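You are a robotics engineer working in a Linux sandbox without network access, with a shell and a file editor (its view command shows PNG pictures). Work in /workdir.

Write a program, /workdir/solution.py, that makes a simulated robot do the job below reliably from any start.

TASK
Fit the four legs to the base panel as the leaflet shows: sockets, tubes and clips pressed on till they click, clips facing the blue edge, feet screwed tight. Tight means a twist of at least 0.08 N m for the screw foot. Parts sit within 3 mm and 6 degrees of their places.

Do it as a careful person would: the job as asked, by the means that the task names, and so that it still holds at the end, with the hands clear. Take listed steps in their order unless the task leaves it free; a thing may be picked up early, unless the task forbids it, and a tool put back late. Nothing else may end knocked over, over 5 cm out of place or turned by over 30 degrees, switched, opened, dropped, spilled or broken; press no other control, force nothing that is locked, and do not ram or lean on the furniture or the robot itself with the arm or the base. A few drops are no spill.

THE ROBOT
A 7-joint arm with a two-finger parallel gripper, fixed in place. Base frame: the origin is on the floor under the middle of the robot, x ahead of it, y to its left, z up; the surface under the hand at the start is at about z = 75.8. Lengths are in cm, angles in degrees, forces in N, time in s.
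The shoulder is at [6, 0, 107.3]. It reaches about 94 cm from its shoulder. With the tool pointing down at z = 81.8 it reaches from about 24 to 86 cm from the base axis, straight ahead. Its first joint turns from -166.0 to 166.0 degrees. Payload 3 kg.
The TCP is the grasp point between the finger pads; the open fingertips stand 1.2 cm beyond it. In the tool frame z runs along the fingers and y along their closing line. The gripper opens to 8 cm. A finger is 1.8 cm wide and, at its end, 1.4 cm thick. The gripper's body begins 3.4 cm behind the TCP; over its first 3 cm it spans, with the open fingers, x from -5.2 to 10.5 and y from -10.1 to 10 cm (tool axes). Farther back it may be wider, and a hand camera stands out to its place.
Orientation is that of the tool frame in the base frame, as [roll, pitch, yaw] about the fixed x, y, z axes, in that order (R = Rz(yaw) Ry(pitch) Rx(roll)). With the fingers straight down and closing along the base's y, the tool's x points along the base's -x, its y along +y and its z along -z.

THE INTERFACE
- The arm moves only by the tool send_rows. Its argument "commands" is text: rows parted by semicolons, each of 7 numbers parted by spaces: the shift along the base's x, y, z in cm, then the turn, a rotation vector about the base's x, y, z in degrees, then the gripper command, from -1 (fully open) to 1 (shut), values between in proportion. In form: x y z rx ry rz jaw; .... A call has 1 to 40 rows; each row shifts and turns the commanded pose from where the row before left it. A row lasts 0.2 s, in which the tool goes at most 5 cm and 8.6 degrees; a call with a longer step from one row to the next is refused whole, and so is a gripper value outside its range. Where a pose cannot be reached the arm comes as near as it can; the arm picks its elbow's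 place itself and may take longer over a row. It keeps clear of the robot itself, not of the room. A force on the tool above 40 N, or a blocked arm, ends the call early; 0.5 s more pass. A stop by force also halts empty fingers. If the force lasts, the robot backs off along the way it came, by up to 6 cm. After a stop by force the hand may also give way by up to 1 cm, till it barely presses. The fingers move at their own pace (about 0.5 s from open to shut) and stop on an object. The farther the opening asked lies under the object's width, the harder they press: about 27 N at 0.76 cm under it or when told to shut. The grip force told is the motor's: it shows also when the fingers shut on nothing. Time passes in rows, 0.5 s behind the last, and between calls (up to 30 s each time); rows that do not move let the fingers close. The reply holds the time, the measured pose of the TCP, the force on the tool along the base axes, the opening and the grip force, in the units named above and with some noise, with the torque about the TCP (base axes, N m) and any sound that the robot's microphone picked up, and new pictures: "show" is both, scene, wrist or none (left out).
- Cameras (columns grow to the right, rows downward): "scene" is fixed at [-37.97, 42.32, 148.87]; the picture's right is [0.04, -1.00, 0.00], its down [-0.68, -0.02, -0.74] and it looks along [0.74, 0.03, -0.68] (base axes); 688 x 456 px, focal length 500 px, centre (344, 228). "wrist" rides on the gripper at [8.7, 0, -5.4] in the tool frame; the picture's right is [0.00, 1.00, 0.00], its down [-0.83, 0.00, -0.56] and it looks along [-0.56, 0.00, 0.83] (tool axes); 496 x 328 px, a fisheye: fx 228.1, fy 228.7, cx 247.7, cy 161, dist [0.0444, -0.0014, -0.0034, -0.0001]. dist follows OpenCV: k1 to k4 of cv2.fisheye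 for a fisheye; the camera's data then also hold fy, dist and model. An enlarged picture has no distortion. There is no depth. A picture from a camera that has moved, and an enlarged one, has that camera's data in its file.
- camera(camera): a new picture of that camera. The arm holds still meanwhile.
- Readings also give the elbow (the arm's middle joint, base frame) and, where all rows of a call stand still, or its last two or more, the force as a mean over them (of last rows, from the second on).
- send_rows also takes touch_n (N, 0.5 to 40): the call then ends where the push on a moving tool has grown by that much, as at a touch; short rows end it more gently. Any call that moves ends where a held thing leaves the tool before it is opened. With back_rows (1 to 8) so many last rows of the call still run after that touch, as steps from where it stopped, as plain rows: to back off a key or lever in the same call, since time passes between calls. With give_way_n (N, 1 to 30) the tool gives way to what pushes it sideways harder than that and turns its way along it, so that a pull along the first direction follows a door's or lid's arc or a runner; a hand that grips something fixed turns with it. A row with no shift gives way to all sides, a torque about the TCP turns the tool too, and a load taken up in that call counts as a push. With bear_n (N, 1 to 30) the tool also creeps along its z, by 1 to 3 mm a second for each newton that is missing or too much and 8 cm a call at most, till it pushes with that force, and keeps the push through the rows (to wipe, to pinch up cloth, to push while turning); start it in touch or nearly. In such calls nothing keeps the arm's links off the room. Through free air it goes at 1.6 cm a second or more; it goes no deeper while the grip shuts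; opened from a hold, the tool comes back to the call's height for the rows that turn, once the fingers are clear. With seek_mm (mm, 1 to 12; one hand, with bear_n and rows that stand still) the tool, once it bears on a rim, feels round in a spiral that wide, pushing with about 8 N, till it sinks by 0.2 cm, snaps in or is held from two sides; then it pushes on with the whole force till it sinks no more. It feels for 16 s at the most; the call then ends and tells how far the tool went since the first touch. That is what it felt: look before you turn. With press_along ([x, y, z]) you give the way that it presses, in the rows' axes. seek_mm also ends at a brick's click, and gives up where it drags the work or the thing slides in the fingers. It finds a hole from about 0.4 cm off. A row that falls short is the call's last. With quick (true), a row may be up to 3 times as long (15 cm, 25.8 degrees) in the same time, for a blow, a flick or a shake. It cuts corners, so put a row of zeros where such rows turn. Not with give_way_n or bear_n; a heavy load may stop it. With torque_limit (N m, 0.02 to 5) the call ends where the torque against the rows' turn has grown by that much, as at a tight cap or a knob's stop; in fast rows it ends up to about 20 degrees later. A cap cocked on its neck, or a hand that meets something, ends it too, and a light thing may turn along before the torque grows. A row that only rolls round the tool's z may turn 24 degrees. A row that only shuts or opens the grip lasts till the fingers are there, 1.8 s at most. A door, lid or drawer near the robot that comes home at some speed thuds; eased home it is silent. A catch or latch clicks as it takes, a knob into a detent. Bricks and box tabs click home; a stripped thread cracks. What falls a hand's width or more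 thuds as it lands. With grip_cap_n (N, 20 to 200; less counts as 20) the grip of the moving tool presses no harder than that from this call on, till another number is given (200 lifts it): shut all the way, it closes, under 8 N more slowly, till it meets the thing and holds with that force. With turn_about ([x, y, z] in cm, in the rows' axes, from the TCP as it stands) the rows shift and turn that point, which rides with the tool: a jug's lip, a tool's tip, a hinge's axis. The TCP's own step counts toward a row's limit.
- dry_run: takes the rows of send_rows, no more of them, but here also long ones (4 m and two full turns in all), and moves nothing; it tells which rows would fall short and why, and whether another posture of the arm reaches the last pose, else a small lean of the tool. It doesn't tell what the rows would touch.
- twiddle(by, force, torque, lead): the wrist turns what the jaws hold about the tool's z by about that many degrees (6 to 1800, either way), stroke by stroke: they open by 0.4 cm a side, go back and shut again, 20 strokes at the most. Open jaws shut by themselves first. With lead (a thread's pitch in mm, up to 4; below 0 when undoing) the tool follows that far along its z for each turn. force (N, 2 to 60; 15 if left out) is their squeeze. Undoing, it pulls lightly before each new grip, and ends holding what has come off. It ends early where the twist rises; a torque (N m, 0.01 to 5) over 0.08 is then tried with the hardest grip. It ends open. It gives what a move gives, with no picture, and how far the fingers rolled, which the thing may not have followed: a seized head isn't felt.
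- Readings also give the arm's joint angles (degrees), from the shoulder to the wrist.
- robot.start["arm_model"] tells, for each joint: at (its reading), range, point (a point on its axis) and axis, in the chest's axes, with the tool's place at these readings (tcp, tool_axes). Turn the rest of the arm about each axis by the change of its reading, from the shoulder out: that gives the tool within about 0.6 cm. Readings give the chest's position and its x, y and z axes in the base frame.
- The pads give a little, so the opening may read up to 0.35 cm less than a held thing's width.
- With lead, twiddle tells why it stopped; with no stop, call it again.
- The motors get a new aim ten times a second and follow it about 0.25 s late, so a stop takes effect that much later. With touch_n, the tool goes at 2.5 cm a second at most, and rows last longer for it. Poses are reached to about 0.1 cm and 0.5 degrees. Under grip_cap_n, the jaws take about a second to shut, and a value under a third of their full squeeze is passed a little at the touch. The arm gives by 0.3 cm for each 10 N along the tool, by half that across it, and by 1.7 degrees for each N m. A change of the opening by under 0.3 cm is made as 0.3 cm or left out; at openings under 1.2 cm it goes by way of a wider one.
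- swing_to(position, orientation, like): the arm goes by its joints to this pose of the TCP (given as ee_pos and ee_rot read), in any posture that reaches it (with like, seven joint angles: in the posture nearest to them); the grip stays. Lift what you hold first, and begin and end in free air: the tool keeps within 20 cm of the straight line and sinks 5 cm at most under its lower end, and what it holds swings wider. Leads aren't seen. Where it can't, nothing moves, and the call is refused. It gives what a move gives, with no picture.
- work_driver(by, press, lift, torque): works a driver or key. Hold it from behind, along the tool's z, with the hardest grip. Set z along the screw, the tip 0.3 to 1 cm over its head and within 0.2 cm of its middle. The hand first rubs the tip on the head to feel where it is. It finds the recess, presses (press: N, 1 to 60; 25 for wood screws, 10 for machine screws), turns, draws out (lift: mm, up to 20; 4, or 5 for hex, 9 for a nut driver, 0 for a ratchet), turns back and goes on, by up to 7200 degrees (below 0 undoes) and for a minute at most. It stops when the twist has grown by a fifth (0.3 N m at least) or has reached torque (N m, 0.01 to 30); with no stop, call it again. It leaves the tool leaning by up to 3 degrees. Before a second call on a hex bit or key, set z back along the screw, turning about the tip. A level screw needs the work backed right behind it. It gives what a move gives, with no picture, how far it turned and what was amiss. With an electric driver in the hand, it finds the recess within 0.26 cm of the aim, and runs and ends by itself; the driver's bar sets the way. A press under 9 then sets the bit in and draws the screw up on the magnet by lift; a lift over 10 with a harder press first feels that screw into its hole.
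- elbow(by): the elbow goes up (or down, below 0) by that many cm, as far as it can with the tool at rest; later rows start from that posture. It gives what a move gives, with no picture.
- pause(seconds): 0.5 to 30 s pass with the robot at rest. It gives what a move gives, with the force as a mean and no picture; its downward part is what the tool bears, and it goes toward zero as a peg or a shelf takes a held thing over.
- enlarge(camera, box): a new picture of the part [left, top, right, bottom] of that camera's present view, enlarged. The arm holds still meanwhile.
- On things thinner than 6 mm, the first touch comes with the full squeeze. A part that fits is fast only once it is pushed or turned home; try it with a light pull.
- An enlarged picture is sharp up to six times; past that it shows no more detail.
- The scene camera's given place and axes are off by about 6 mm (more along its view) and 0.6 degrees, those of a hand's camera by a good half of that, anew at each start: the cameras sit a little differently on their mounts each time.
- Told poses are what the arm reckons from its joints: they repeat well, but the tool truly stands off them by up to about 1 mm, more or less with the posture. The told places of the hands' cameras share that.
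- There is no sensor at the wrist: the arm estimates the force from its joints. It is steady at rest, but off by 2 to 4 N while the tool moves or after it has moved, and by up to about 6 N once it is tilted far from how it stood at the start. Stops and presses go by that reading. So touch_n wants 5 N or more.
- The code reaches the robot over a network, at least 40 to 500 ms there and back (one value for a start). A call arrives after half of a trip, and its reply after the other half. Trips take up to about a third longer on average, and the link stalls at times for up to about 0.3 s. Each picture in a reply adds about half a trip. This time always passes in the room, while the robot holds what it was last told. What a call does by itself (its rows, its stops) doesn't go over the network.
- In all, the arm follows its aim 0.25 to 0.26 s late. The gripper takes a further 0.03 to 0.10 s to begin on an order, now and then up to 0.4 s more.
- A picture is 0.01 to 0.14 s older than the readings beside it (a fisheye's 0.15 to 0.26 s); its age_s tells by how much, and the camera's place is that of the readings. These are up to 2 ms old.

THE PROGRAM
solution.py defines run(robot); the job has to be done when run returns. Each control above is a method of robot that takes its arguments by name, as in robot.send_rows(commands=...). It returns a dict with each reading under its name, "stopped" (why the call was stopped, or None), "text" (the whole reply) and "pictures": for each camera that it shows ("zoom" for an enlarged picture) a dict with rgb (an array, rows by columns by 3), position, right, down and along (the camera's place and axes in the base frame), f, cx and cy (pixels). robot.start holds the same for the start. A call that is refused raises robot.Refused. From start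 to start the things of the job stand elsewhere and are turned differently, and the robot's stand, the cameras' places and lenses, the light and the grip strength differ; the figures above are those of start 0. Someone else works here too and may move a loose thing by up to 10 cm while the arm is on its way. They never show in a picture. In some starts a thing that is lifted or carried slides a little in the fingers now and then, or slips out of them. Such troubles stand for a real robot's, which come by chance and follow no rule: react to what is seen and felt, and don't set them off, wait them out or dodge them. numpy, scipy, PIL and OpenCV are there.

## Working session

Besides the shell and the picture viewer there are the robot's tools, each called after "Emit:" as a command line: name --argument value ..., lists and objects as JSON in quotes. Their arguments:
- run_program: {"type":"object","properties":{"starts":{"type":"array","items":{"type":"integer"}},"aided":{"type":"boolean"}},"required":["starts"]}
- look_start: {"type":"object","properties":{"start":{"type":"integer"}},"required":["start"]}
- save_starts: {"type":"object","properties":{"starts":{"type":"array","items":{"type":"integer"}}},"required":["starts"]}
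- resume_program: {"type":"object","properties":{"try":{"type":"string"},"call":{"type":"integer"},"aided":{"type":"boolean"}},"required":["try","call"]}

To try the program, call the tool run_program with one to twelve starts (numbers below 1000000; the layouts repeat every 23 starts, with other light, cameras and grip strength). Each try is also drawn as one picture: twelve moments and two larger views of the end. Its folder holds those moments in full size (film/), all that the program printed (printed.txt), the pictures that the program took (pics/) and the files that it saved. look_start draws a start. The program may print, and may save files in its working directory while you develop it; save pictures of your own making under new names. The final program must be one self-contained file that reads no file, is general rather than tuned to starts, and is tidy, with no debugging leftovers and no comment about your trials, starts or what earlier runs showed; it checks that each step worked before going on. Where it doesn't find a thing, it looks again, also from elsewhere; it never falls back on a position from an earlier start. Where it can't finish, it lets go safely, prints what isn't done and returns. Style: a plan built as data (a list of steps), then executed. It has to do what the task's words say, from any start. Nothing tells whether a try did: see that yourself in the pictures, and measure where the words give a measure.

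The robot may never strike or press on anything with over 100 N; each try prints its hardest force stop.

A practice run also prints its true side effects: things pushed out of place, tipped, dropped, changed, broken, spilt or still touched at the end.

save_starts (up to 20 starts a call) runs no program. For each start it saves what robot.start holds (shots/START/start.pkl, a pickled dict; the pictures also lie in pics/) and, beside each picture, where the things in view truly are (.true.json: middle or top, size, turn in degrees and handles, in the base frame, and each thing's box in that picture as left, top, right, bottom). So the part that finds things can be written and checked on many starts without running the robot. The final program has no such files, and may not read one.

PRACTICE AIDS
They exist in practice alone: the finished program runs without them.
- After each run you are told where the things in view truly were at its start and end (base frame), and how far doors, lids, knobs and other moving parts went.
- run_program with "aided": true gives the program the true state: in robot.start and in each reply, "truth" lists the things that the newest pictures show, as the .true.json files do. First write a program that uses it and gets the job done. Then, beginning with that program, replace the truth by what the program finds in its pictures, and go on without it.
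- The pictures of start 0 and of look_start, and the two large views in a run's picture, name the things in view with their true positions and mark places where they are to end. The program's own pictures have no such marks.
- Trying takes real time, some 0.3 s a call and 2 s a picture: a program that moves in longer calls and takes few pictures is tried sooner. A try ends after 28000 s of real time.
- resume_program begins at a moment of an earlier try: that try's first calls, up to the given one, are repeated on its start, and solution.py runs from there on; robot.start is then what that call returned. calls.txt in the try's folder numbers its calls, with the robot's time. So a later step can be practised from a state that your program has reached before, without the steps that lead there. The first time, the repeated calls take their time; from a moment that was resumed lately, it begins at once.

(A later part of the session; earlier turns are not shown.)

```bash
cd /workdir && cat src/35_find.py src/40_arm.py
```

```text
# ---------------------------------------------------------------- finding things

COUNTS = {SOCKET: 4, TUBE: 4, CLIP: 2, FOOT: 4, BLOCK: 2}
TILE = 4.4
CONVINCING = 0.42

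# The ranges of lightness and warmth, against the table's, that go with each shade.
SHADES = {"black": ((-9, -0.45), (-9, 0.25)), "grey": ((-9, -0.4), (-9, 0.25)),
          "white": ((-0.45, 9), (-9, 0.25)), "wood": ((-9, 9), (0.25, 9))}

# The ways in which a thing can rest: a tilt, the headings to try with it, and how unusual it is.
RESTS = {
    SOCKET: [(turn(Y, 0), range(0, 90, 10), 0), (turn(Y, 180), range(0, 90, 10), 0.12),
             (turn(Y, 107), range(0, 360, 15), 0.1)],
    TUBE: [(turn(Y, 0), [0], 0.03), (turn(Y, 90), range(0, 180, 4), 0)],
    CLIP: [(turn(Y, 0), range(0, 360, 9), 0), (turn(Y, -90), range(0, 180, 10), 0.12),
           (turn(Y, 90), range(0, 180, 10), 0.12), (turn(Y, 5.5) @ turn(X, 90), range(0, 360, 12), 0.12)],
    FOOT: [(turn(Y, 0), [0], 0), (turn(Y, 180), [0], 0.05), (turn(Y, 67.5), range(0, 360, 10), 0)],
    BLOCK: [(turn(Y, 0), range(0, 180, 2), 0)]}


@lru_cache(maxsize=None)
def rests(shape):
    """For each way of resting, its poses with the middle over the origin and the base at z = 0."""
    ways = []
    for tilt, headings, oddness in RESTS[shape]:
        offset = -apply(tilt, shape.middle)
        offset[2] = -apply(tilt, shape.skin)[:, 2].min()
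        ways.append((np.array([turn(Z, degrees) @ moved(tilt, offset) for degrees in headings]), oddness))
    return ways


@lru_cache(maxsize=None)
def sketch(shape, direction):
    """A thinned outline as seen from afar: points, tangents, whether signed, and weights."""
    points, tangents, contour = outline(shape, shape.middle + 38 * unit(direction))
    weights = np.where(contour, 1.0, 0.0 if shape.shade == "black" else 0.7)
    kept = np.nonzero(weights)[0]
    kept = kept[::len(kept) // 60 + 1]
    return points[kept], tangents[kept], contour[kept] & (shape.shade == "black"), weights[kept]


def scan(shape, poses, views, radius, step=0.2):
    """Slides poses over their level; gives the thing whose outline lies best on the views' edges."""
    ticks = np.arange(-radius, radius + step / 2, step)
    shifts = np.stack(np.meshgrid(ticks, ticks, [0.0]), -1).reshape(-1, 3)
    middle = apply(poses[0], shape.middle)
    totals, counts = np.zeros((len(poses), len(shifts)), np.float32), np.full(len(poses), 25.0)
    for view in views:
        maps = view.edge_maps
        offsets = np.round(view.project(middle + shifts) - view.project(middle)).astype(np.int32)
        offsets = offsets[:, 0] + offsets[:, 1] * maps.shape[2]
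        directions = np.round(7 * unit(apply(inverse(poses), [view.eye])[:, 0] - shape.middle))
        for index, placed in enumerate(poses):
            points, tangents, signed, weights = sketch(shape, tuple(directions[index]))
            points, tangents = apply(placed, points), tangents @ placed[:3, :3].T
            pixels, seen = view.project(points), view.shows(points)
            along = view.project(points + 0.05 * tangents) - pixels
            bins = np.round(np.arctan2(along[:, 0], -along[:, 1]) * 8 / np.pi).astype(int) % 16
            cells = np.ravel_multi_index((np.where(signed, bins, 16 + bins % 8)[seen],
                                          *np.round(pixels[seen, ::-1]).astype(int).T), maps.shape)
            totals[index] += weights[seen].astype(np.float32) @ maps.take(cells[:, None] + offsets, mode="clip")
            counts[index] += weights[seen].sum()
    scores = totals / counts[:, None] / 255
    index, spot = np.unravel_index(scores.argmax(), scores.shape)
    return Thing(shape, moved(poses[index], shifts[spot]), float(scores[index, spot]))


def has_its_colour(thing, views, others=()):
    samples = []
    for view in views:
        points = apply(thing.pose, thing.shape.skin)
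        points = points[view.shows(points) & ~hidden(points, view.eye, [thing, *others])]
        ring = thing.middle + rim(np.linalg.norm(thing.shape.bounds.half) + 0.5, 0)[:, :3]
        ring = ring[view.shows(ring)]
        if len(points) > 20 and len(ring) > 10:
            inside, around = (sample(view.log_rgb, view.project(group)[None])[0] for group in (points, ring))
            samples.append([np.median(inside[:, 0]) - np.percentile(around[:, 0], 70),
                            np.median(warmth(inside)) - view.neutral])
    return bool(samples) and all(
        low < value < high for value, (low, high) in zip(np.median(samples, axis=0), SHADES[thing.shape.shade]))


def best_views(views, point, count=3):
    """The views that show the surroundings of a point best."""
    patch = point + [[0, 0, 0], [3, 3, 0], [3, -3, 0], [-3, 3, 0], [-3, -3, 0]]
    worth = [view.shows(patch).sum() - angle_between(view.eye - point, Z) / 60 for view in views]
    return [views[index] for index in np.argsort(worth)[::-1][:count] if worth[index] > 1.3]


def could_show(shape, views, point):
    """A quick test of whether a thing's colour and some edges are to be seen around a point."""
    patch = point + 0.25 * np.stack(np.meshgrid(range(-13, 14), range(-13, 14), [0]), -1)[:, :, 0]
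    pixels = views[0].project(patch)
    colour = sample(views[0].log_rgb, pixels)
    woody = warmth(colour) - views[0].neutral > 0.25
    if shape.shade == "wood":
        return woody.mean() > 0.25
    edges = views[0].strength(np.linalg.norm(sample(views[0].gradient, pixels), axis=-1)) > 0.5
    dark = colour[..., 0] < np.percentile(views[0].log_rgb[::8, ::8, 0], 70) - 0.5
    return edges.sum() > 15 and (~woody & (dark == (shape.shade != "white"))).sum() > 25


def distinct(things, apart):
    """The best of the things that lie at about the same place."""
    kept = []
    for thing in sorted(things, key=lambda thing: -thing.score):
        if all(np.linalg.norm(thing.middle - other.middle) > apart for other in kept):
            kept.append(thing)
    return kept


class Bench:
    """What is known to stand on the table."""

    def __init__(self, panel):
        self.panel = Thing(PANEL, panel, fitted=True)
        self.things = [self.panel, Thing(WALLS, panel, fitted=True)]

    def all_of(self, shape):
        return [thing for thing in self.things if thing.shape is shape]

    def besides(self, thing):
        return [other for other in self.things if other is not thing]

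    def missing(self, shape):
        return COUNTS[shape] - len(self.all_of(shape))

    def levels(self, shape, point, margin):
        """The heights at which a part may rest near a point: table, panel, block or a block's hole."""
        low = np.append(point[:2], TABLE_Z + 0.9)
        levels = [TABLE_Z] if self.panel.distance(low) > -0.85 else []
        if self.panel.distance(low) < margin:
            levels.append(PANEL_Z)
        if any(block.distance(low) < margin for block in self.all_of(BLOCK)) and shape is not BLOCK:
            levels.append(TABLE_Z + BLOCK_HEIGHT)
            if shape in (TUBE, FOOT):
                levels.append(TABLE_Z + BLOCK_HEIGHT - STEM_LENGTH)
        return levels

    def tiles(self):
        grid = Grid(self.panel.pose, (TABLE_X[0] + 1, TABLE_X[1]), (TABLE_Y[0] + 1, TABLE_Y[1]), TILE)
        points = grid.points(TABLE_Z).reshape(-1, 3)
        free = np.hypot(points[:, 0], points[:, 1]) < 102
        for leaflet in self.all_of(LEAFLET):
            free &= leaflet.distance(points) > 0.5
        return points[free]

    def find_leaflet(self, views):
        guesses = []
        for u, v in itertools.product(np.arange(18, 46, 4), np.arange(-32, 33, 4)):
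            base = self.panel.pose @ shift(u, v, TABLE_Z - PANEL_Z)
            poses = np.array([base @ turn(Z, degrees) for degrees in np.arange(-24, 24.1, 1.0)])
            guesses.append(scan(LEAFLET, poses, best_views(views, apply(base, (3, -13, 6)), 2), 2.0))
        fits = [fit(guess, views, freedom=(1.5, 1.5, 0.1, 0.3, 0.3, 5)) for guess in distinct(guesses, 1)[:6]]
        best = max(fits, key=lambda thing: thing.score)
        if best.score > CONVINCING:
            self.things.append(best)

    def refine(self, thing, views):
        """The thing fitted as lying on a level, or freely if that suits the views much better."""
        others = self.besides(thing)
        base = thing.base
        level = min(self.levels(thing.shape, thing.middle, 0.5), key=lambda z: abs(z - base))
        flat = fit(replace(thing, pose=moved(thing.pose, (level - base) * Z)), views, others)
        free = fit(thing, views, others, (1.5, 1.5, 0.5, 8, 8, 30))
        plausible = len(views) > 1 and -0.3 < free.base - TABLE_Z and abs(free.base - base) < 1.0
        return free if plausible and free.score > flat.score + 0.1 else flat

    def has_room_for(self, thing):
        u, v, _ = apply(inverse(self.panel.pose), thing.middle)
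        if not (TABLE_X[0] < u < TABLE_X[1] and TABLE_Y[0] + 1 < v < TABLE_Y[1] - 1):
            return False
        points = apply(thing.pose, thing.shape.skin)
        upright = thing.pose[2, 2] > 0.9 and thing.shape in (TUBE, FOOT)
        return all(np.mean(other.distance(points) < -0.15) < 0.04 and other.distance(thing.middle) > -0.15
                   and (other.shape in (PANEL, WALLS, LEAFLET, BLOCK) or thing.shape is BLOCK
                        or np.linalg.norm(other.middle - thing.middle) > 2.2)
                   for other in self.besides(thing) if not (upright and other.shape is BLOCK))

    def search(self, views, shapes):
        """Adds the missing things of these shapes that the views show."""
        tiles = [(point, best_views(views, point + 2.5 * Z)) for point in self.tiles()]
        found = []
        for shape in shapes:
            if self.missing(shape) <= 0:
                continue
            likely = [(point, seen) for point, seen in tiles if seen and could_show(shape, seen, point + 2.5 * Z)]
            for poses, oddness in rests(shape):
                guesses = [scan(shape, moved(poses, np.append(point[:2], level)), seen, TILE / 2)
                           for point, seen in likely for level in self.levels(shape, point, TILE / 2)]
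                guesses = [guess for guess in guesses if guess.score > 0.28 and self.has_room_for(guess) and any(
                    abs(level - guess.base) < 0.1 for level in self.levels(shape, guess.middle, 0.5))]
                for guess in distinct(guesses, 2)[:self.missing(shape) + 4]:
                    seen = best_views(views, guess.middle, 4)
                    thing = self.refine(guess, seen)
                    if thing.score - oddness > CONVINCING and has_its_colour(thing, seen, self.things):
                        found.append((thing.score - oddness, thing))
        for _, thing in sorted(found, key=lambda entry: -entry[0]):
            if self.missing(thing.shape) > 0 and self.has_room_for(thing):
                self.things.append(thing)

    def take_stock(self, views):
        """Brings the loose things up to date and looks for what is missing."""
        for thing in [thing for thing in self.things if thing.shape in COUNTS and not thing.fitted]:
            seen = [view for view in best_views(views, thing.middle, 4)
                    if Trace(thing, view, self.besides(thing), 0.1).share > 0.6]
            if seen:
                again = self.refine(thing, seen)
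                if again.score > max(CONVINCING, 0.7 * min(thing.score, 0.8)):
                    thing.pose = again.pose
                else:
                    self.things.remove(thing)
        if not self.all_of(LEAFLET):
            self.find_leaflet(views)
        self.search(views, [BLOCK])
        self.search(views, [SOCKET, TUBE, CLIP, FOOT])
# ---------------------------------------------------------------- the arm as a model

class Chain:
    """Kinematics for many postures at once."""

    def __init__(self, start):
        model = start["arm_model"]
        chest = pose(start["chest position"], np.array(start["chest axes"], float).T)
        self.at = np.array(model["at"], float)
        self.low, self.high = np.array(model["range"], float).T
        self.points = apply(chest, model["point"])
        self.axes = unit(np.array(model["axis"], float) @ chest[:3, :3].T)
        self.tool = chest @ pose(model["tcp"], Rotation.from_matrix(np.array(model["tool_axes"]).T).as_matrix())
        self.shoulder = self.points[1]
        self.crosses = np.array([np.cross(np.eye(3), axis) for axis in self.axes])
        forearm, across = self.axes[4], self.axes[5]
        balls = [(0, 0, 6.0), (0, 8, 5.5), (8, 7.5, 5.0), (16, 4, 6.0), (24, 0, 7.0), (32, 0, 7.0)]
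        self.balls = np.array([self.points[5] - back * forearm + side * across for back, side, _ in balls])
        self.radii = np.array([radius for _, _, radius in balls])

    def links(self, joints):
        """How each link has moved from the model's posture."""
        angles = np.radians(np.atleast_2d(joints) - self.at)[..., None, None]
        own = np.tile(np.eye(4), angles.shape[:2] + (1, 1))
        own[..., :3, :3] += np.sin(angles) * self.crosses + (1 - np.cos(angles)) * (self.crosses @ self.crosses)
        own[..., :3, 3] = self.points - (own[..., :3, :3] @ self.points[..., None])[..., 0]
        for index in range(1, 7):
            own[:, index] = own[:, index - 1] @ own[:, index]
        return own

    def tool_at(self, joints):
        return self.links(joints)[:, 6] @ self.tool

    def error_and_jacobian(self, joints, targets):
        """Both with turns weighted as shifts of a point 20 cm out."""
        links = self.links(joints)
        tool = links[:, 6] @ self.tool
        axes = (links[..., :3, :3] @ self.axes[..., None])[..., 0]
        points = (links[..., :3, :3] @ self.points[..., None])[..., 0] + links[..., :3, 3]
        jacobian = np.concatenate([np.cross(axes, tool[:, None, :3, 3] - points), 20 * axes], -1)
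        rotation = Rotation.from_matrix(targets[:, :3, :3] @ tool[:, :3, :3].transpose(0, 2, 1))
        error = np.hstack([targets[:, :3, 3] - tool[:, :3, 3], 20 * rotation.as_rotvec()])
        return error, jacobian.transpose(0, 2, 1)

    def strain(self, joints):
        """How awkward a posture is (a twisted arm, joints near their ends), and its slope."""
        twist_weights = np.array([0, 0, 1 / 50, 0, 1 / 110, 0, 0]) ** 2
        over = np.maximum(joints - self.high + 25, 0) - np.maximum(self.low + 25 - joints, 0)
        return ((twist_weights * joints ** 2 + (over / 16) ** 2).sum(-1),
                2 * twist_weights * joints + 2 * over / 16 ** 2)

    def solve(self, targets, seeds, rounds=40, relax=True):
        """Joint angles for tool poses, and whether they are met. `relax` also eases the posture."""
        joints = np.array(np.broadcast_to(seeds, (len(targets), 7)), float)
        low, high = self.low + 5, self.high - 5
        low[3] = 30.0
        for count in range(rounds):
            error, jacobian = self.error_and_jacobian(joints, targets)
            error *= np.minimum(1, 14 / (np.linalg.norm(error, axis=1, keepdims=True) + 1e-9))
            ease = np.zeros_like(joints)
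            if relax and count < rounds - 8:
                ease = -np.clip(4.0 * self.strain(joints)[1], -0.08, 0.08)
            wanted = error - (jacobian @ ease[..., None])[..., 0]
            normal = jacobian @ jacobian.transpose(0, 2, 1) + (4.0 if count < rounds - 12 else 0.3) * np.eye(6)
            step = ease + (jacobian.transpose(0, 2, 1) @ np.linalg.solve(normal, wanted[..., None]))[..., 0]
            joints += np.clip(np.degrees(step), -20, 20)
            joints[:, :6] = np.clip(joints[:, :6], low[:6], high[:6])
            if relax:
                middle = (low[6] + high[6]) / 2
                joints[:, 6] = (joints[:, 6] - middle + 180) % 360 - 180 + middle
        error, _ = self.error_and_jacobian(joints, targets)
        return joints, (np.linalg.norm(error, axis=1) < 0.05) & (joints[:, 6] > low[6]) & (joints[:, 6] < high[6])

    def reach(self, targets):
        """The easiest posture for each tool pose, and its strain (infinite if out of reach)."""
        targets = np.reshape(targets, (-1, 4, 4))
        wrists = targets[:, :3, 3] - 20.7 * targets[:, :3, 2] - self.shoulder
        best, strain = np.zeros((len(targets), 7)), np.full(len(targets), np.inf)
        close = np.linalg.norm(wrists, axis=1) < 81
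        for roll in (0, 70, -70):
            todo = np.nonzero(close & (strain > 1.5))[0]
            if len(todo):
                seeds = np.tile([0.0, 25, 0, 95, roll, 55, 0], (len(todo), 1))
                seeds[:, 0] = np.degrees(np.arctan2(wrists[todo, 1], wrists[todo, 0]))
                rest = self.tool_at(seeds)[:, :3, :3].transpose(0, 2, 1) @ targets[todo, :3, :3]
                seeds[:, 6] = np.degrees(np.arctan2(rest[:, 1, 0] - rest[:, 0, 1], rest[:, 0, 0] + rest[:, 1, 1]))
                joints, met = self.solve(targets[todo], seeds)
                value = np.where(met, self.strain(joints)[0] + (np.maximum(55 - joints[:, 3], 0) / 15) ** 2, np.inf)
                better = value < strain[todo]
                best[todo[better]], strain[todo[better]] = joints[better], value[better]
        return best, strain

    def follow(self, joints, targets):
        """The postures along a series of near tool poses, or None if one is not reached."""
        postures = []
        for target in targets:
            solution, met = self.solve(target[None], joints, rounds=8, relax=False)
            if not met[0] or np.abs(solution[0] - joints).max() > 45:
                return None
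            joints = solution[0]
            postures.append(joints)
        return np.array(postures)


def gap_to(things, points, radii=0.0, enough=3.0):
    """The least gap between points (or balls) and things, counted up to `enough`."""
    radii = np.broadcast_to(radii, points.shape[:-1]).ravel()
    points = points.reshape(-1, 3)
    least = enough
    for thing in things:
        reach = np.linalg.norm(thing.shape.bounds.half) + enough
        near = ((points - thing.middle) ** 2).sum(1) < (reach + radii) ** 2
        if near.any():
            least = min(least, (thing.distance(points[near]) - radii[near]).min())
    return least


class Body:
    """The hand at one opening, with its load, for tests of clearance."""

    skins = {}

    def __init__(self, chain, opening, load=None):
        key = round(opening, 1)
        if key not in self.skins:
            solids = hand_shape(key).solids
            self.skins[key] = np.vstack([solid.skin(0.6) for solid in solids[:6]]
                                        + [solid.skin(1.3) for solid in solids[6:9]]
                                        + [solid.skin(1.8) for solid in solids[9:]])
        self.chain, self.points = chain, self.skins[key]
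        if load is not None:
            self.points = np.vstack([self.points, apply(load.pose, load.shape.skin)])

    def hand_gap(self, things, tools, enough=3.0):
        points = apply(np.reshape(tools, (-1, 4, 4)), self.points)
        from_column = np.hypot(*(points - self.chain.shoulder).T[:2]).min() - 13.0
        return min(points[..., 2].min() - TABLE_Z, from_column, gap_to(things, points, enough=enough))

    def arm_gap(self, things, joints, enough=3.0):
        balls = apply(self.chain.links(joints)[:, 4], self.chain.balls)
        return min((balls[..., 2] - self.chain.radii).min() - TABLE_Z,
                   gap_to(things, balls, self.chain.radii, enough))

    def gap(self, things, joints, enough=3.0):
        return min(self.arm_gap(things, joints, enough),
                   self.hand_gap(things, self.chain.tool_at(joints), enough))
```

```bash
cd /workdir && cat src/50_motion.py src/60_plan.py
```

```text
# ---------------------------------------------------------------- the arm itself

class Arm:
    """Drives the robot and keeps its last readings."""

    def __init__(self, robot):
        self.robot, self.chain = robot, Chain(robot.start)
        self.mount = np.eye(4)
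        self.jaw = -1.0
        self.load, self.load_width = None, 0.0
        self.table = None
        self.sounds = []
        self.note(robot.start)

    def note(self, reply):
        self.reply = reply
        self.pose = pose(reply["ee_pos"], Rotation.from_euler("xyz", reply["ee_rot"], degrees=True).as_matrix())
        self.joints = np.array(reply["joint angles"], float)
        self.opening = float(reply["gripper_width"])
        self.force = np.array(reply.get("mean force", reply["force"]), float)
        self.sounds += [row for row in reply["text"].splitlines() if row.startswith("heard")]
        return reply

    def call(self, name, **arguments):
        try:
            self.note(getattr(self.robot, name)(**arguments))
        except self.robot.Refused as refusal:
            raise Trouble(f"{name} was refused: {refusal}") from refusal
        if self.load and self.opening < 0.4 * self.load_width:
            self.load = None
            raise Trouble("the part slipped out of the fingers")
        return self.reply

    def body(self):
        return Body(self.chain, self.opening if self.load else 4 * (1 - self.jaw), self.load)

    def rows(self, steps, **options):
        """Sends rows of shifts and turns; tells whether they ran to their end."""
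        rows = [" ".join(f"{value:.4f}" for value in (*step, self.jaw)) for step in steps]
        for first in range(0, len(rows), 40):
            reply = self.call("send_rows", commands="; ".join(rows[first:first + 40]), **options)
            if reply["stopped"]:
                return False
        return True

    def rest(self, count=2):
        return self.rows([np.zeros(6)] * count)

    def glide(self, target, pace=2.0, rest=1, **options):
        """Moves in a straight line, by at most `pace` cm a row."""
        offset, rotation = difference(self.pose, target)
        count = max(1, math.ceil(max(np.linalg.norm(offset) / pace, np.linalg.norm(rotation) / 6)))
        return self.rows([np.append(offset, rotation) / count] * count + [np.zeros(6)] * rest, **options)

    def settle_at(self, target, within=0.06):
        """Glides to a pose and takes out what is left of the error."""
        for _ in range(3):
            if not self.glide(target, pace=1.5, rest=2):
                raise Trouble(f"the arm was stopped: {self.reply['stopped']}")
            offset, rotation = difference(self.pose, target)
            if np.linalg.norm(offset) < within and np.linalg.norm(rotation) < within * 10:
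                return
        if np.linalg.norm(offset) > 0.4:
            raise Trouble("the arm fell short")

    def feel_along(self, target, pace=0.5):
        """Glides to a pose unless something is in the way; tells whether it got there."""
        before = self.force
        way = unit(target[:3, 3] - self.pose[:3, 3])
        for _ in range(5):
            if self.glide(target, pace, rest=2, touch_n=9):
                return (before - self.force) @ way < 9
            self.rest(3)
            if (before - self.force) @ way > 6:
                break
        return False

    def has_clicked(self):
        return any("snap" in sound or "click" in sound for sound in self.sounds)

    def press(self, lowest, unloaded):
        """Pushes down step by step until a click, the height `lowest` or a firm push; then eases off."""
        while not self.has_clicked() and self.force[2] - unloaded < 30 and self.pose[2, 3] > lowest:
            if not self.rows([[0, 0, -0.15, 0, 0, 0], np.zeros(6), np.zeros(6)]):
                break
        self.rows([[0, 0, 0.03 * max(self.force[2] - unloaded - 2, 0), 0, 0, 0], np.zeros(6), np.zeros(6)])

    def open_to(self, width):
        self.jaw = float(np.clip(1 - width / 4, -1, 1))
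        self.rest(1)

    def swing(self, joints):
        target = self.chain.tool_at(joints)[0]
        reply = self.call(
            "swing_to", position=target[:3, 3].tolist(), like=[float(angle) for angle in joints],
            orientation=roll_pitch_yaw(target))
        if reply["stopped"]:
            raise Trouble(f"the swing was stopped: {reply['stopped']}")

    def is_clear(self, body, things, ends, gaps):
        """Whether the way between two postures keeps off the things, and a load over the table."""
        tools = self.chain.tool_at(ends)
        length = np.linalg.norm(tools[1, :3, 3] - tools[0, :3, 3]) + 0.25 * np.abs(ends[1] - ends[0]).max()
        count = int(length / 2.5) + 2
        for share in sorted(np.arange(1, count) / count, key=lambda value: abs(value - 0.5)):
            joints = ends[0] + share * (ends[1] - ends[0])
            needed = min(2.0, gaps[0] - 0.3 + 0.15 * share * length, gaps[1] - 0.3 + 0.15 * (1 - share) * length)
            if self.load and self.table.distance(apply(self.chain.tool_at(joints)[0], self.load.middle)) > 0:
                return False
            if body.gap(things, joints) < needed:
                return False
        return True

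    def route(self, goal, things):
        """Postures that lead to a goal clear of all things, or None."""
        body = self.body()
        postures = np.array([self.joints, goal])
        gaps = np.array([body.gap(things, joints) for joints in postures])
        if self.is_clear(body, things, postures, gaps):
            return postures
        seeds = np.vstack([postures, postures.mean(0)])
        tools = self.chain.tool_at(seeds)
        inward = unit((self.chain.shoulder - tools[:, :3, 3]) * [1, 1, 0])
        steps = ((5, 0), (11, 0), (5, 7), (12, 10), (20, 3), (26, 16), (5, -7), (14, -12))
        detours, met = self.chain.solve(np.vstack([moved(tools, up * Z + back * inward) for up, back in steps]),
                                        np.tile(seeds, (len(steps), 1)), rounds=16, relax=False)
        detours = detours[met]
        room = np.array([body.gap(things, joints) for joints in detours])
        postures, gaps = np.vstack([postures, detours[room > 2]]), np.append(gaps, room[room > 2])
        places = self.chain.tool_at(postures)[:, :3, 3]
        lengths = np.linalg.norm(places - places[:, None], axis=-1)
        lengths += 0.25 * np.abs(postures - postures[:, None]).max(-1) + 4
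        lengths[0, 1] = lengths[1, 0] = np.inf
        passed = set()
        for _ in range(80):
            before = dijkstra(lengths, indices=1, return_predecessors=True)[1]
            if before[0] < 0:
                break
            stops = [0]
            while stops[-1] != 1:
                stops.append(before[stops[-1]])
            for first, second in zip(stops, stops[1:]):
                if (first, second) not in passed and not self.is_clear(
                        body, things, postures[[first, second]], gaps[[first, second]]):
                    lengths[first, second] = lengths[second, first] = np.inf
                    break
                passed.add((first, second))
            else:
                return postures[stops]
        return None

    def travel(self, goal, things):
        """Swings to a posture; tells whether there was a clear way."""
        postures = self.route(goal, things)
        for first, second in zip(postures, postures[1:]) if postures is not None else ():
            count = math.ceil((np.abs(second - first) / [40, 40, 60, 60, 70, 70, 170]).max())
            for index in range(count):
                self.swing(first + (second - first) * (index + 1) / count)
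        return postures is not None

    def come_to(self, joints, tools, things):
        """Travels to the last of some tool poses that lead away from a posture."""
        postures = self.chain.follow(joints, tools)
        if postures is None or not self.travel(postures[-1], things):
            raise Trouble("there is no clear way for the arm")
        self.settle_at(tools[-1], 0.15)

    def picture(self, point, radius):
        """An enlarged picture from the hand camera of a ball about a point."""
        local = apply(inverse(self.pose @ CAMERA), point)
        distance, aside = np.linalg.norm(local), math.hypot(local[0], local[1])
        lens = self.robot.start["pictures"]["wrist"]
        off_axis = math.atan2(aside, local[2])
        middle = lens["f"] * off_axis * (1 + 0.04 * off_axis ** 2) * local[:2] / max(aside, 1e-6)
        half = max(lens["f"] * 0.95 * math.atan(radius / distance), 36)
        rows, columns = np.shape(lens["rgb"])[:2]
        column, row = np.clip(middle + [lens["cx"], lens["cy"]], 30, [columns - 30, rows - 30])
        box = [max(column - half, 0), max(row - half, 0), min(column + half, columns), min(row + half, rows)]
        reply = self.robot.enlarge(camera="wrist", box=[int(value) for value in box])
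        return View(reply["pictures"]["zoom"], self.mount, self.pose, self.opening)

    def look(self, point, radius, eyes, things, turned=None):
        """A picture from the best of the places `eyes`, a list of (place, cost); None if none will do."""
        if not eyes:
            return None
        tools, costs = [], []
        for eye, cost in eyes:
            for roll in range(0, 360, 30):
                camera = frame(eye, point - eye, heading(roll + 90) + 0.01 * Z) @ turn(X, -10)
                tool = camera @ inverse(CAMERA)
                tools.append(tool)
                off = 0 if turned is None else angle_between(heading(roll), heading(turned))
                costs.append(cost + (angle_between(tool[:3, 2], -Z) / 60) ** 2 + (off / 25) ** 2)
        joints, strain = self.chain.reach(tools)
        costs = np.array(costs) + strain + np.abs(joints - self.joints) @ [0.4, 0.4, 1, 0.4, 1, 0.5, 0.6] / 100
        body = self.body()
        free = (index for index in np.argsort(costs)[:np.isfinite(costs).sum()][:200]
                if body.gap(things, joints[index]) >= 2.2)
        for index in itertools.islice(free, 5):
            if self.travel(joints[index], things):
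                self.rest(1)
                return self.picture(point, radius)
        return None


def eyes_over(point, distance, slants=(0, 15, 30, 45), ideal=0, headings=range(0, 360, 30)):
    """Camera places around a point, the dearer the more their slant differs from the ideal."""
    return [(point + distance * (math.cos(math.radians(slant)) * Z + math.sin(math.radians(slant)) * heading(way)),
             (abs(slant - ideal) / 15) ** 1.5)
            for slant in slants for way in (headings if slant else [0])]


# ---------------------------------------------------------------- planning grips

DOWN = pose(rotation=np.diag([-1.0, 1.0, -1.0]))
APPROACH, LIFT = 6.0, 3.5
TOO_DEAR = 16.0


@dataclass(eq=False)
class Grip:
    """The tool's pose in a part's frame. Grips of one `kind` differ by a symmetry of the part."""
    pose: np.ndarray
    width: float
    cost: float = 0.0
    kind: tuple = None
    for_fitting: bool = True


def grip_at(height, way, tilt, back=0.0, aside=0.0):
    """The hand comes from the heading `way`, tilted from the part's axis with its camera on top."""
    return shift(z=height) @ turn(Z, way) @ shift(back, aside) @ turn(Y, tilt) @ DOWN


def both_ways(tilts):
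    return sorted({sign * tilt for tilt in tilts for sign in (1, -1)})


def socket_grips():
    for way, tilt, back in itertools.product(range(0, 360, 15), (-30, -15, 0, 15, 25, 35, 45), (0, 0.6)):
        on_ribs = (0, 0.5, 5, 6, 5, 0.5)[way % 90 // 15]
        cost = on_ribs + (tilt / 30) ** 2 + 5 * back + 0.3 * (tilt < 0)
        yield Grip(grip_at(3.25, way, tilt, back), 4.1, cost, (way % 90, tilt, back))


def tube_grips():
    tilts = both_ways((0, 20, 35, 45, 55, 65, 78, 90, 102, 115, 125, 135))
    for height, way, tilt, back in itertools.product(
            (0.6, 1.3, 2.5, 4.0, 5.5, 7.0, 8.2, 9.2, 10.2, 10.9), range(0, 360, 10), tilts, (0, 0.6)):
        cost = ((abs(tilt) - 60) / 45) ** 2 + 0.15 * abs(height - 9) + 2 * back + 0.6 * (tilt < 0)
        fitting = not back and (4 <= height < 10.5 and 40 < tilt < 110 or 9 < height < 10.5 and -80 < tilt < 40)
        yield Grip(grip_at(height, way, tilt, back * np.sign(tilt)), 3.1, cost + 2 * (abs(height - 5.75) > 5),
                   (height, tilt, back), fitting)


def clip_grips():
    """Across the ring, from plate to gap, and across the plate; the clip may be either way up."""
    flip = shift(z=CLIP_HEIGHT) @ turn(X, 180)
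    for tilt in (-30, 0, 20, 35, 42, 50, 60, 70):
        cost, height = ((tilt - 50) / 40) ** 2, 1.8 if tilt < 55 else 1.5
        choices = [(way, back, 0, 4.08, abs((way + 90) % 180 - 90) / 20 + back)
                   for way in (160, 170, 180, 190, 200, 340, 0, 20) for back in (0, 0.5, 0.9)]
        choices += [(way, back, aside, 4.77, 0.5 + back)
                    for way, aside in ((90, 0.615), (270, -0.615)) for back in (0.3, 0.7, 1.0, 1.4)]
        choices += [(180, 2.8, 0, 4.6, 4.0), (0, -2.8, 0, 4.6, 4.0)]
        for way, back, aside, width, extra in choices:
            for side in (np.eye(4), flip):
                yield Grip(side @ grip_at(height, way, tilt, back, aside), width, cost + extra,
                           (way, tilt, back), tilt >= 35 and 80 < way < 280)


def foot_grips():
    for way, tilt, back in itertools.product(range(0, 360, 10), both_ways((0, 15, 25, 35, 45, 55, 67, 80)), (0, 0.6)):
        cost = min((tilt / 20) ** 2, 3 + abs(tilt) / 40) + 5 * back + 0.3 * (tilt < 0)
        yield Grip(grip_at(4.7, way, tilt, back), 5.3, cost, (tilt, back), not back)


GRIPS = {SOCKET: list(socket_grips()), TUBE: list(tube_grips()), CLIP: list(clip_grips()), FOOT: list(foot_grips())}


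@dataclass(eq=False)
class Plan:
    """How a part is taken or let go: the tool's path from outside, and the posture at its end."""
    cost: float
    part: Thing
    grip: Grip
    joints: np.ndarray
    opening: float
    path: list

    @property
    def tool(self):
        return self.path[-1]


def between(start, end, spacing=1.5):
    """Poses along a straight shift."""
    offset = end[:3, 3] - start[:3, 3]
    return [moved(start, share * offset) for share in np.linspace(0, 1, int(np.linalg.norm(offset) / spacing) + 2)]


class Planner:
    def __init__(self, chain):
        self.chain = chain

    def judge(self, part, grip, joints, things, rise):
        """Cost and opening for going in open and out with the part, or the other way round."""
        tool = part.pose @ grip.pose
        backs, ups = between(tool, tool @ shift(z=-APPROACH)), between(tool, moved(tool, rise * Z))
        shut = Body(self.chain, grip.width + 0.5)
        if gap_to([part], apply(tool, shut.points)) < 0.1 or shut.hand_gap(things, tool, 0.2) < 0.15:
            return None
        gap = min(shut.hand_gap(things, ups, 1.5), shut.arm_gap(things, joints) - 0.7)
        if gap < 0.15:
            return None
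        verdicts = []
        for play in (2.0, 1.2, 0.7):
            opening = min(grip.width + play, 8)
            least = min(gap, Body(self.chain, opening).hand_gap(things, backs, 1.5))
            verdicts.append((0.6 / play ** 2 + 0.6 / least - 0.55 if least > 0.15 else np.inf, opening))
            if least >= gap:
                break
        reachable = min(verdicts)[0] < np.inf and all(
            self.chain.follow(joints, [line[len(line) // 2], line[-1]]) is not None for line in (backs, ups))
        return min(verdicts) if reachable else None

    def plans(self, parts, grips, things, rise=LIFT, costs=0.0, skip=lambda part, grip: False, limit=TOO_DEAR):
        """Ways to take, or to set down, one of the parts with one of the grips; the best come first."""
        if not parts or not grips:
            return
        tools = (np.array([part.pose for part in parts])[:, None] @ np.array([grip.pose for grip in grips]))
        costs = (np.reshape(costs, (-1, 1)) + [grip.cost for grip in grips] + (6 * tools[..., 2, 1]) ** 2).ravel()
        tools = tools.reshape(-1, 4, 4)
        corners = np.array([[x, y, -3.4] for x in (-2, 2) for y in (-10, 10)]
                           + [[-5, 0, -4.3], [11, 0, -4.5], [0, 2.5, 1.2], [0, -2.5, 1.2]])
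        lowest = (tools[:, 2, :3] @ corners.T).min(1) + tools[:, 2, 3]
        usable = np.nonzero((lowest > TABLE_Z) & (tools[:, 2, 2] < 0.25) & (costs < limit))[0]
        order, waiting = usable[np.argsort(costs[usable], kind="stable")], []

        def pair(index):
            return parts[index // len(grips)], grips[index % len(grips)]

        while len(order) or waiting:
            if len(order) and (not waiting or costs[order[0]] < waiting[0][0]):
                batch, order = [index for index in order[:150] if not skip(*pair(index))], order[150:]
                for index, joints, strain in zip(batch, *self.chain.reach(tools[batch])):
                    if (cost := costs[index] + min(strain, 4 + strain / 4)) < limit:
                        heapq.heappush(waiting, (cost, index, joints, None))
                continue
            cost, index, joints, opening = heapq.heappop(waiting)
            part, grip = pair(index)
            if skip(part, grip):
                continue
            if opening is not None:
                yield Plan(cost, part, grip, joints, opening, [tools[index] @ shift(z=-APPROACH), tools[index]])
            elif verdict := self.judge(part, grip, joints, [thing for thing in things if thing is not part], rise):
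                if cost + verdict[0] < limit:
                    heapq.heappush(waiting, (cost + verdict[0], index, joints, verdict[1]))

    def shoves(self, tube, grips, things):
        """Ways to roll a lying tube off its neighbour between the fingertips and then to grip it."""
        others = [thing for thing in things if thing is not tube]
        across = unit(np.cross(tube.pose[:3, 2], Z))
        rolled = [replace(tube, pose=moved(tube.pose, way * across)) for way in (1.3, -1.3, 2.1, -2.1)]
        rolled = [part for part in rolled if gap_to(others, apply(part.pose, TUBE.skin)) > 0.5]
        for plan in self.plans(rolled, grips, others, costs=4.0):
            body = Body(self.chain, plan.opening)
            shallow = moved(plan.tool, (tube.middle[2] + 0.55 - apply(plan.tool, body.points)[:, 2].min()) * Z)
            start = moved(shallow, tube.middle - plan.part.middle)
            path = [start @ shift(z=1.5 - APPROACH), start, shallow, plan.tool]
            swept = [tool for ends in zip(path, path[1:]) for tool in between(*ends, 0.7)]
            if body.hand_gap(others, swept) > 0.15 and self.chain.follow(plan.joints, path[::-1]) is not None:
                yield replace(plan, part=tube, path=path)

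    def picks(self, part, grips, things, skip=lambda part, grip: False):
        """Ways to take a part, with a shove only if there is none without."""
        plain = False
        for plan in self.plans([part], grips, things, skip=skip):
            plain = True
            yield plan
        if not plain and part.shape is TUBE and abs(part.pose[2, 2]) < 0.1:
            level = [grip for grip in grips if abs((part.pose @ grip.pose)[2, 1]) < 0.1]
            yield from (plan for plan in self.shoves(part, level, things) if not skip(part, plan.grip))

    @staticmethod
    def priced(search, grips, most):
        """The grips of the kinds that a search comes up with, each at the cost of its best plan."""
        best = {}
        for plan in search(lambda part, grip: grip.kind in best):
            best[plan.grip.kind] = plan
            if len(best) >= most:
                break
        return [replace(grip, cost=best[grip.kind].cost) for grip in grips if grip.kind in best], best

    def fitting_grips(self, goal, things, rise):
        """The grips with which a part can be brought to its seat."""
        grips = [grip for grip in GRIPS[goal.shape] if grip.for_fitting]
        return self.priced(lambda skip: self.plans([goal], grips, things, rise, skip=skip), grips, 50)[0]

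    def staging(self, part, finals, stages, costs, things):
        """The best way to set a part down where one of the final grips can take it: (pick, stage)."""
        grips = [replace(grip, cost=grip.cost / 3) for grip in GRIPS[part.shape]]
        firsts, picks = self.priced(lambda skip: self.picks(part, grips, things, skip), grips, 25)
        others = [thing for thing in things if thing is not part]
        tried, options = set(), []
        for regrip in self.plans(stages if firsts else [], finals, others, costs=costs,
                                 skip=lambda stage, grip: stage in tried):
            tried.add(regrip.part)
            if place := next(self.plans([regrip.part], firsts, others, limit=2 * TOO_DEAR), None):
                options.append((regrip.cost + place.cost, picks[place.grip.kind], regrip.part))
            if len(options) >= 6 or len(tried) >= 60:
                break
        return min(options, key=lambda option: option[0])[1:] if options else None
```

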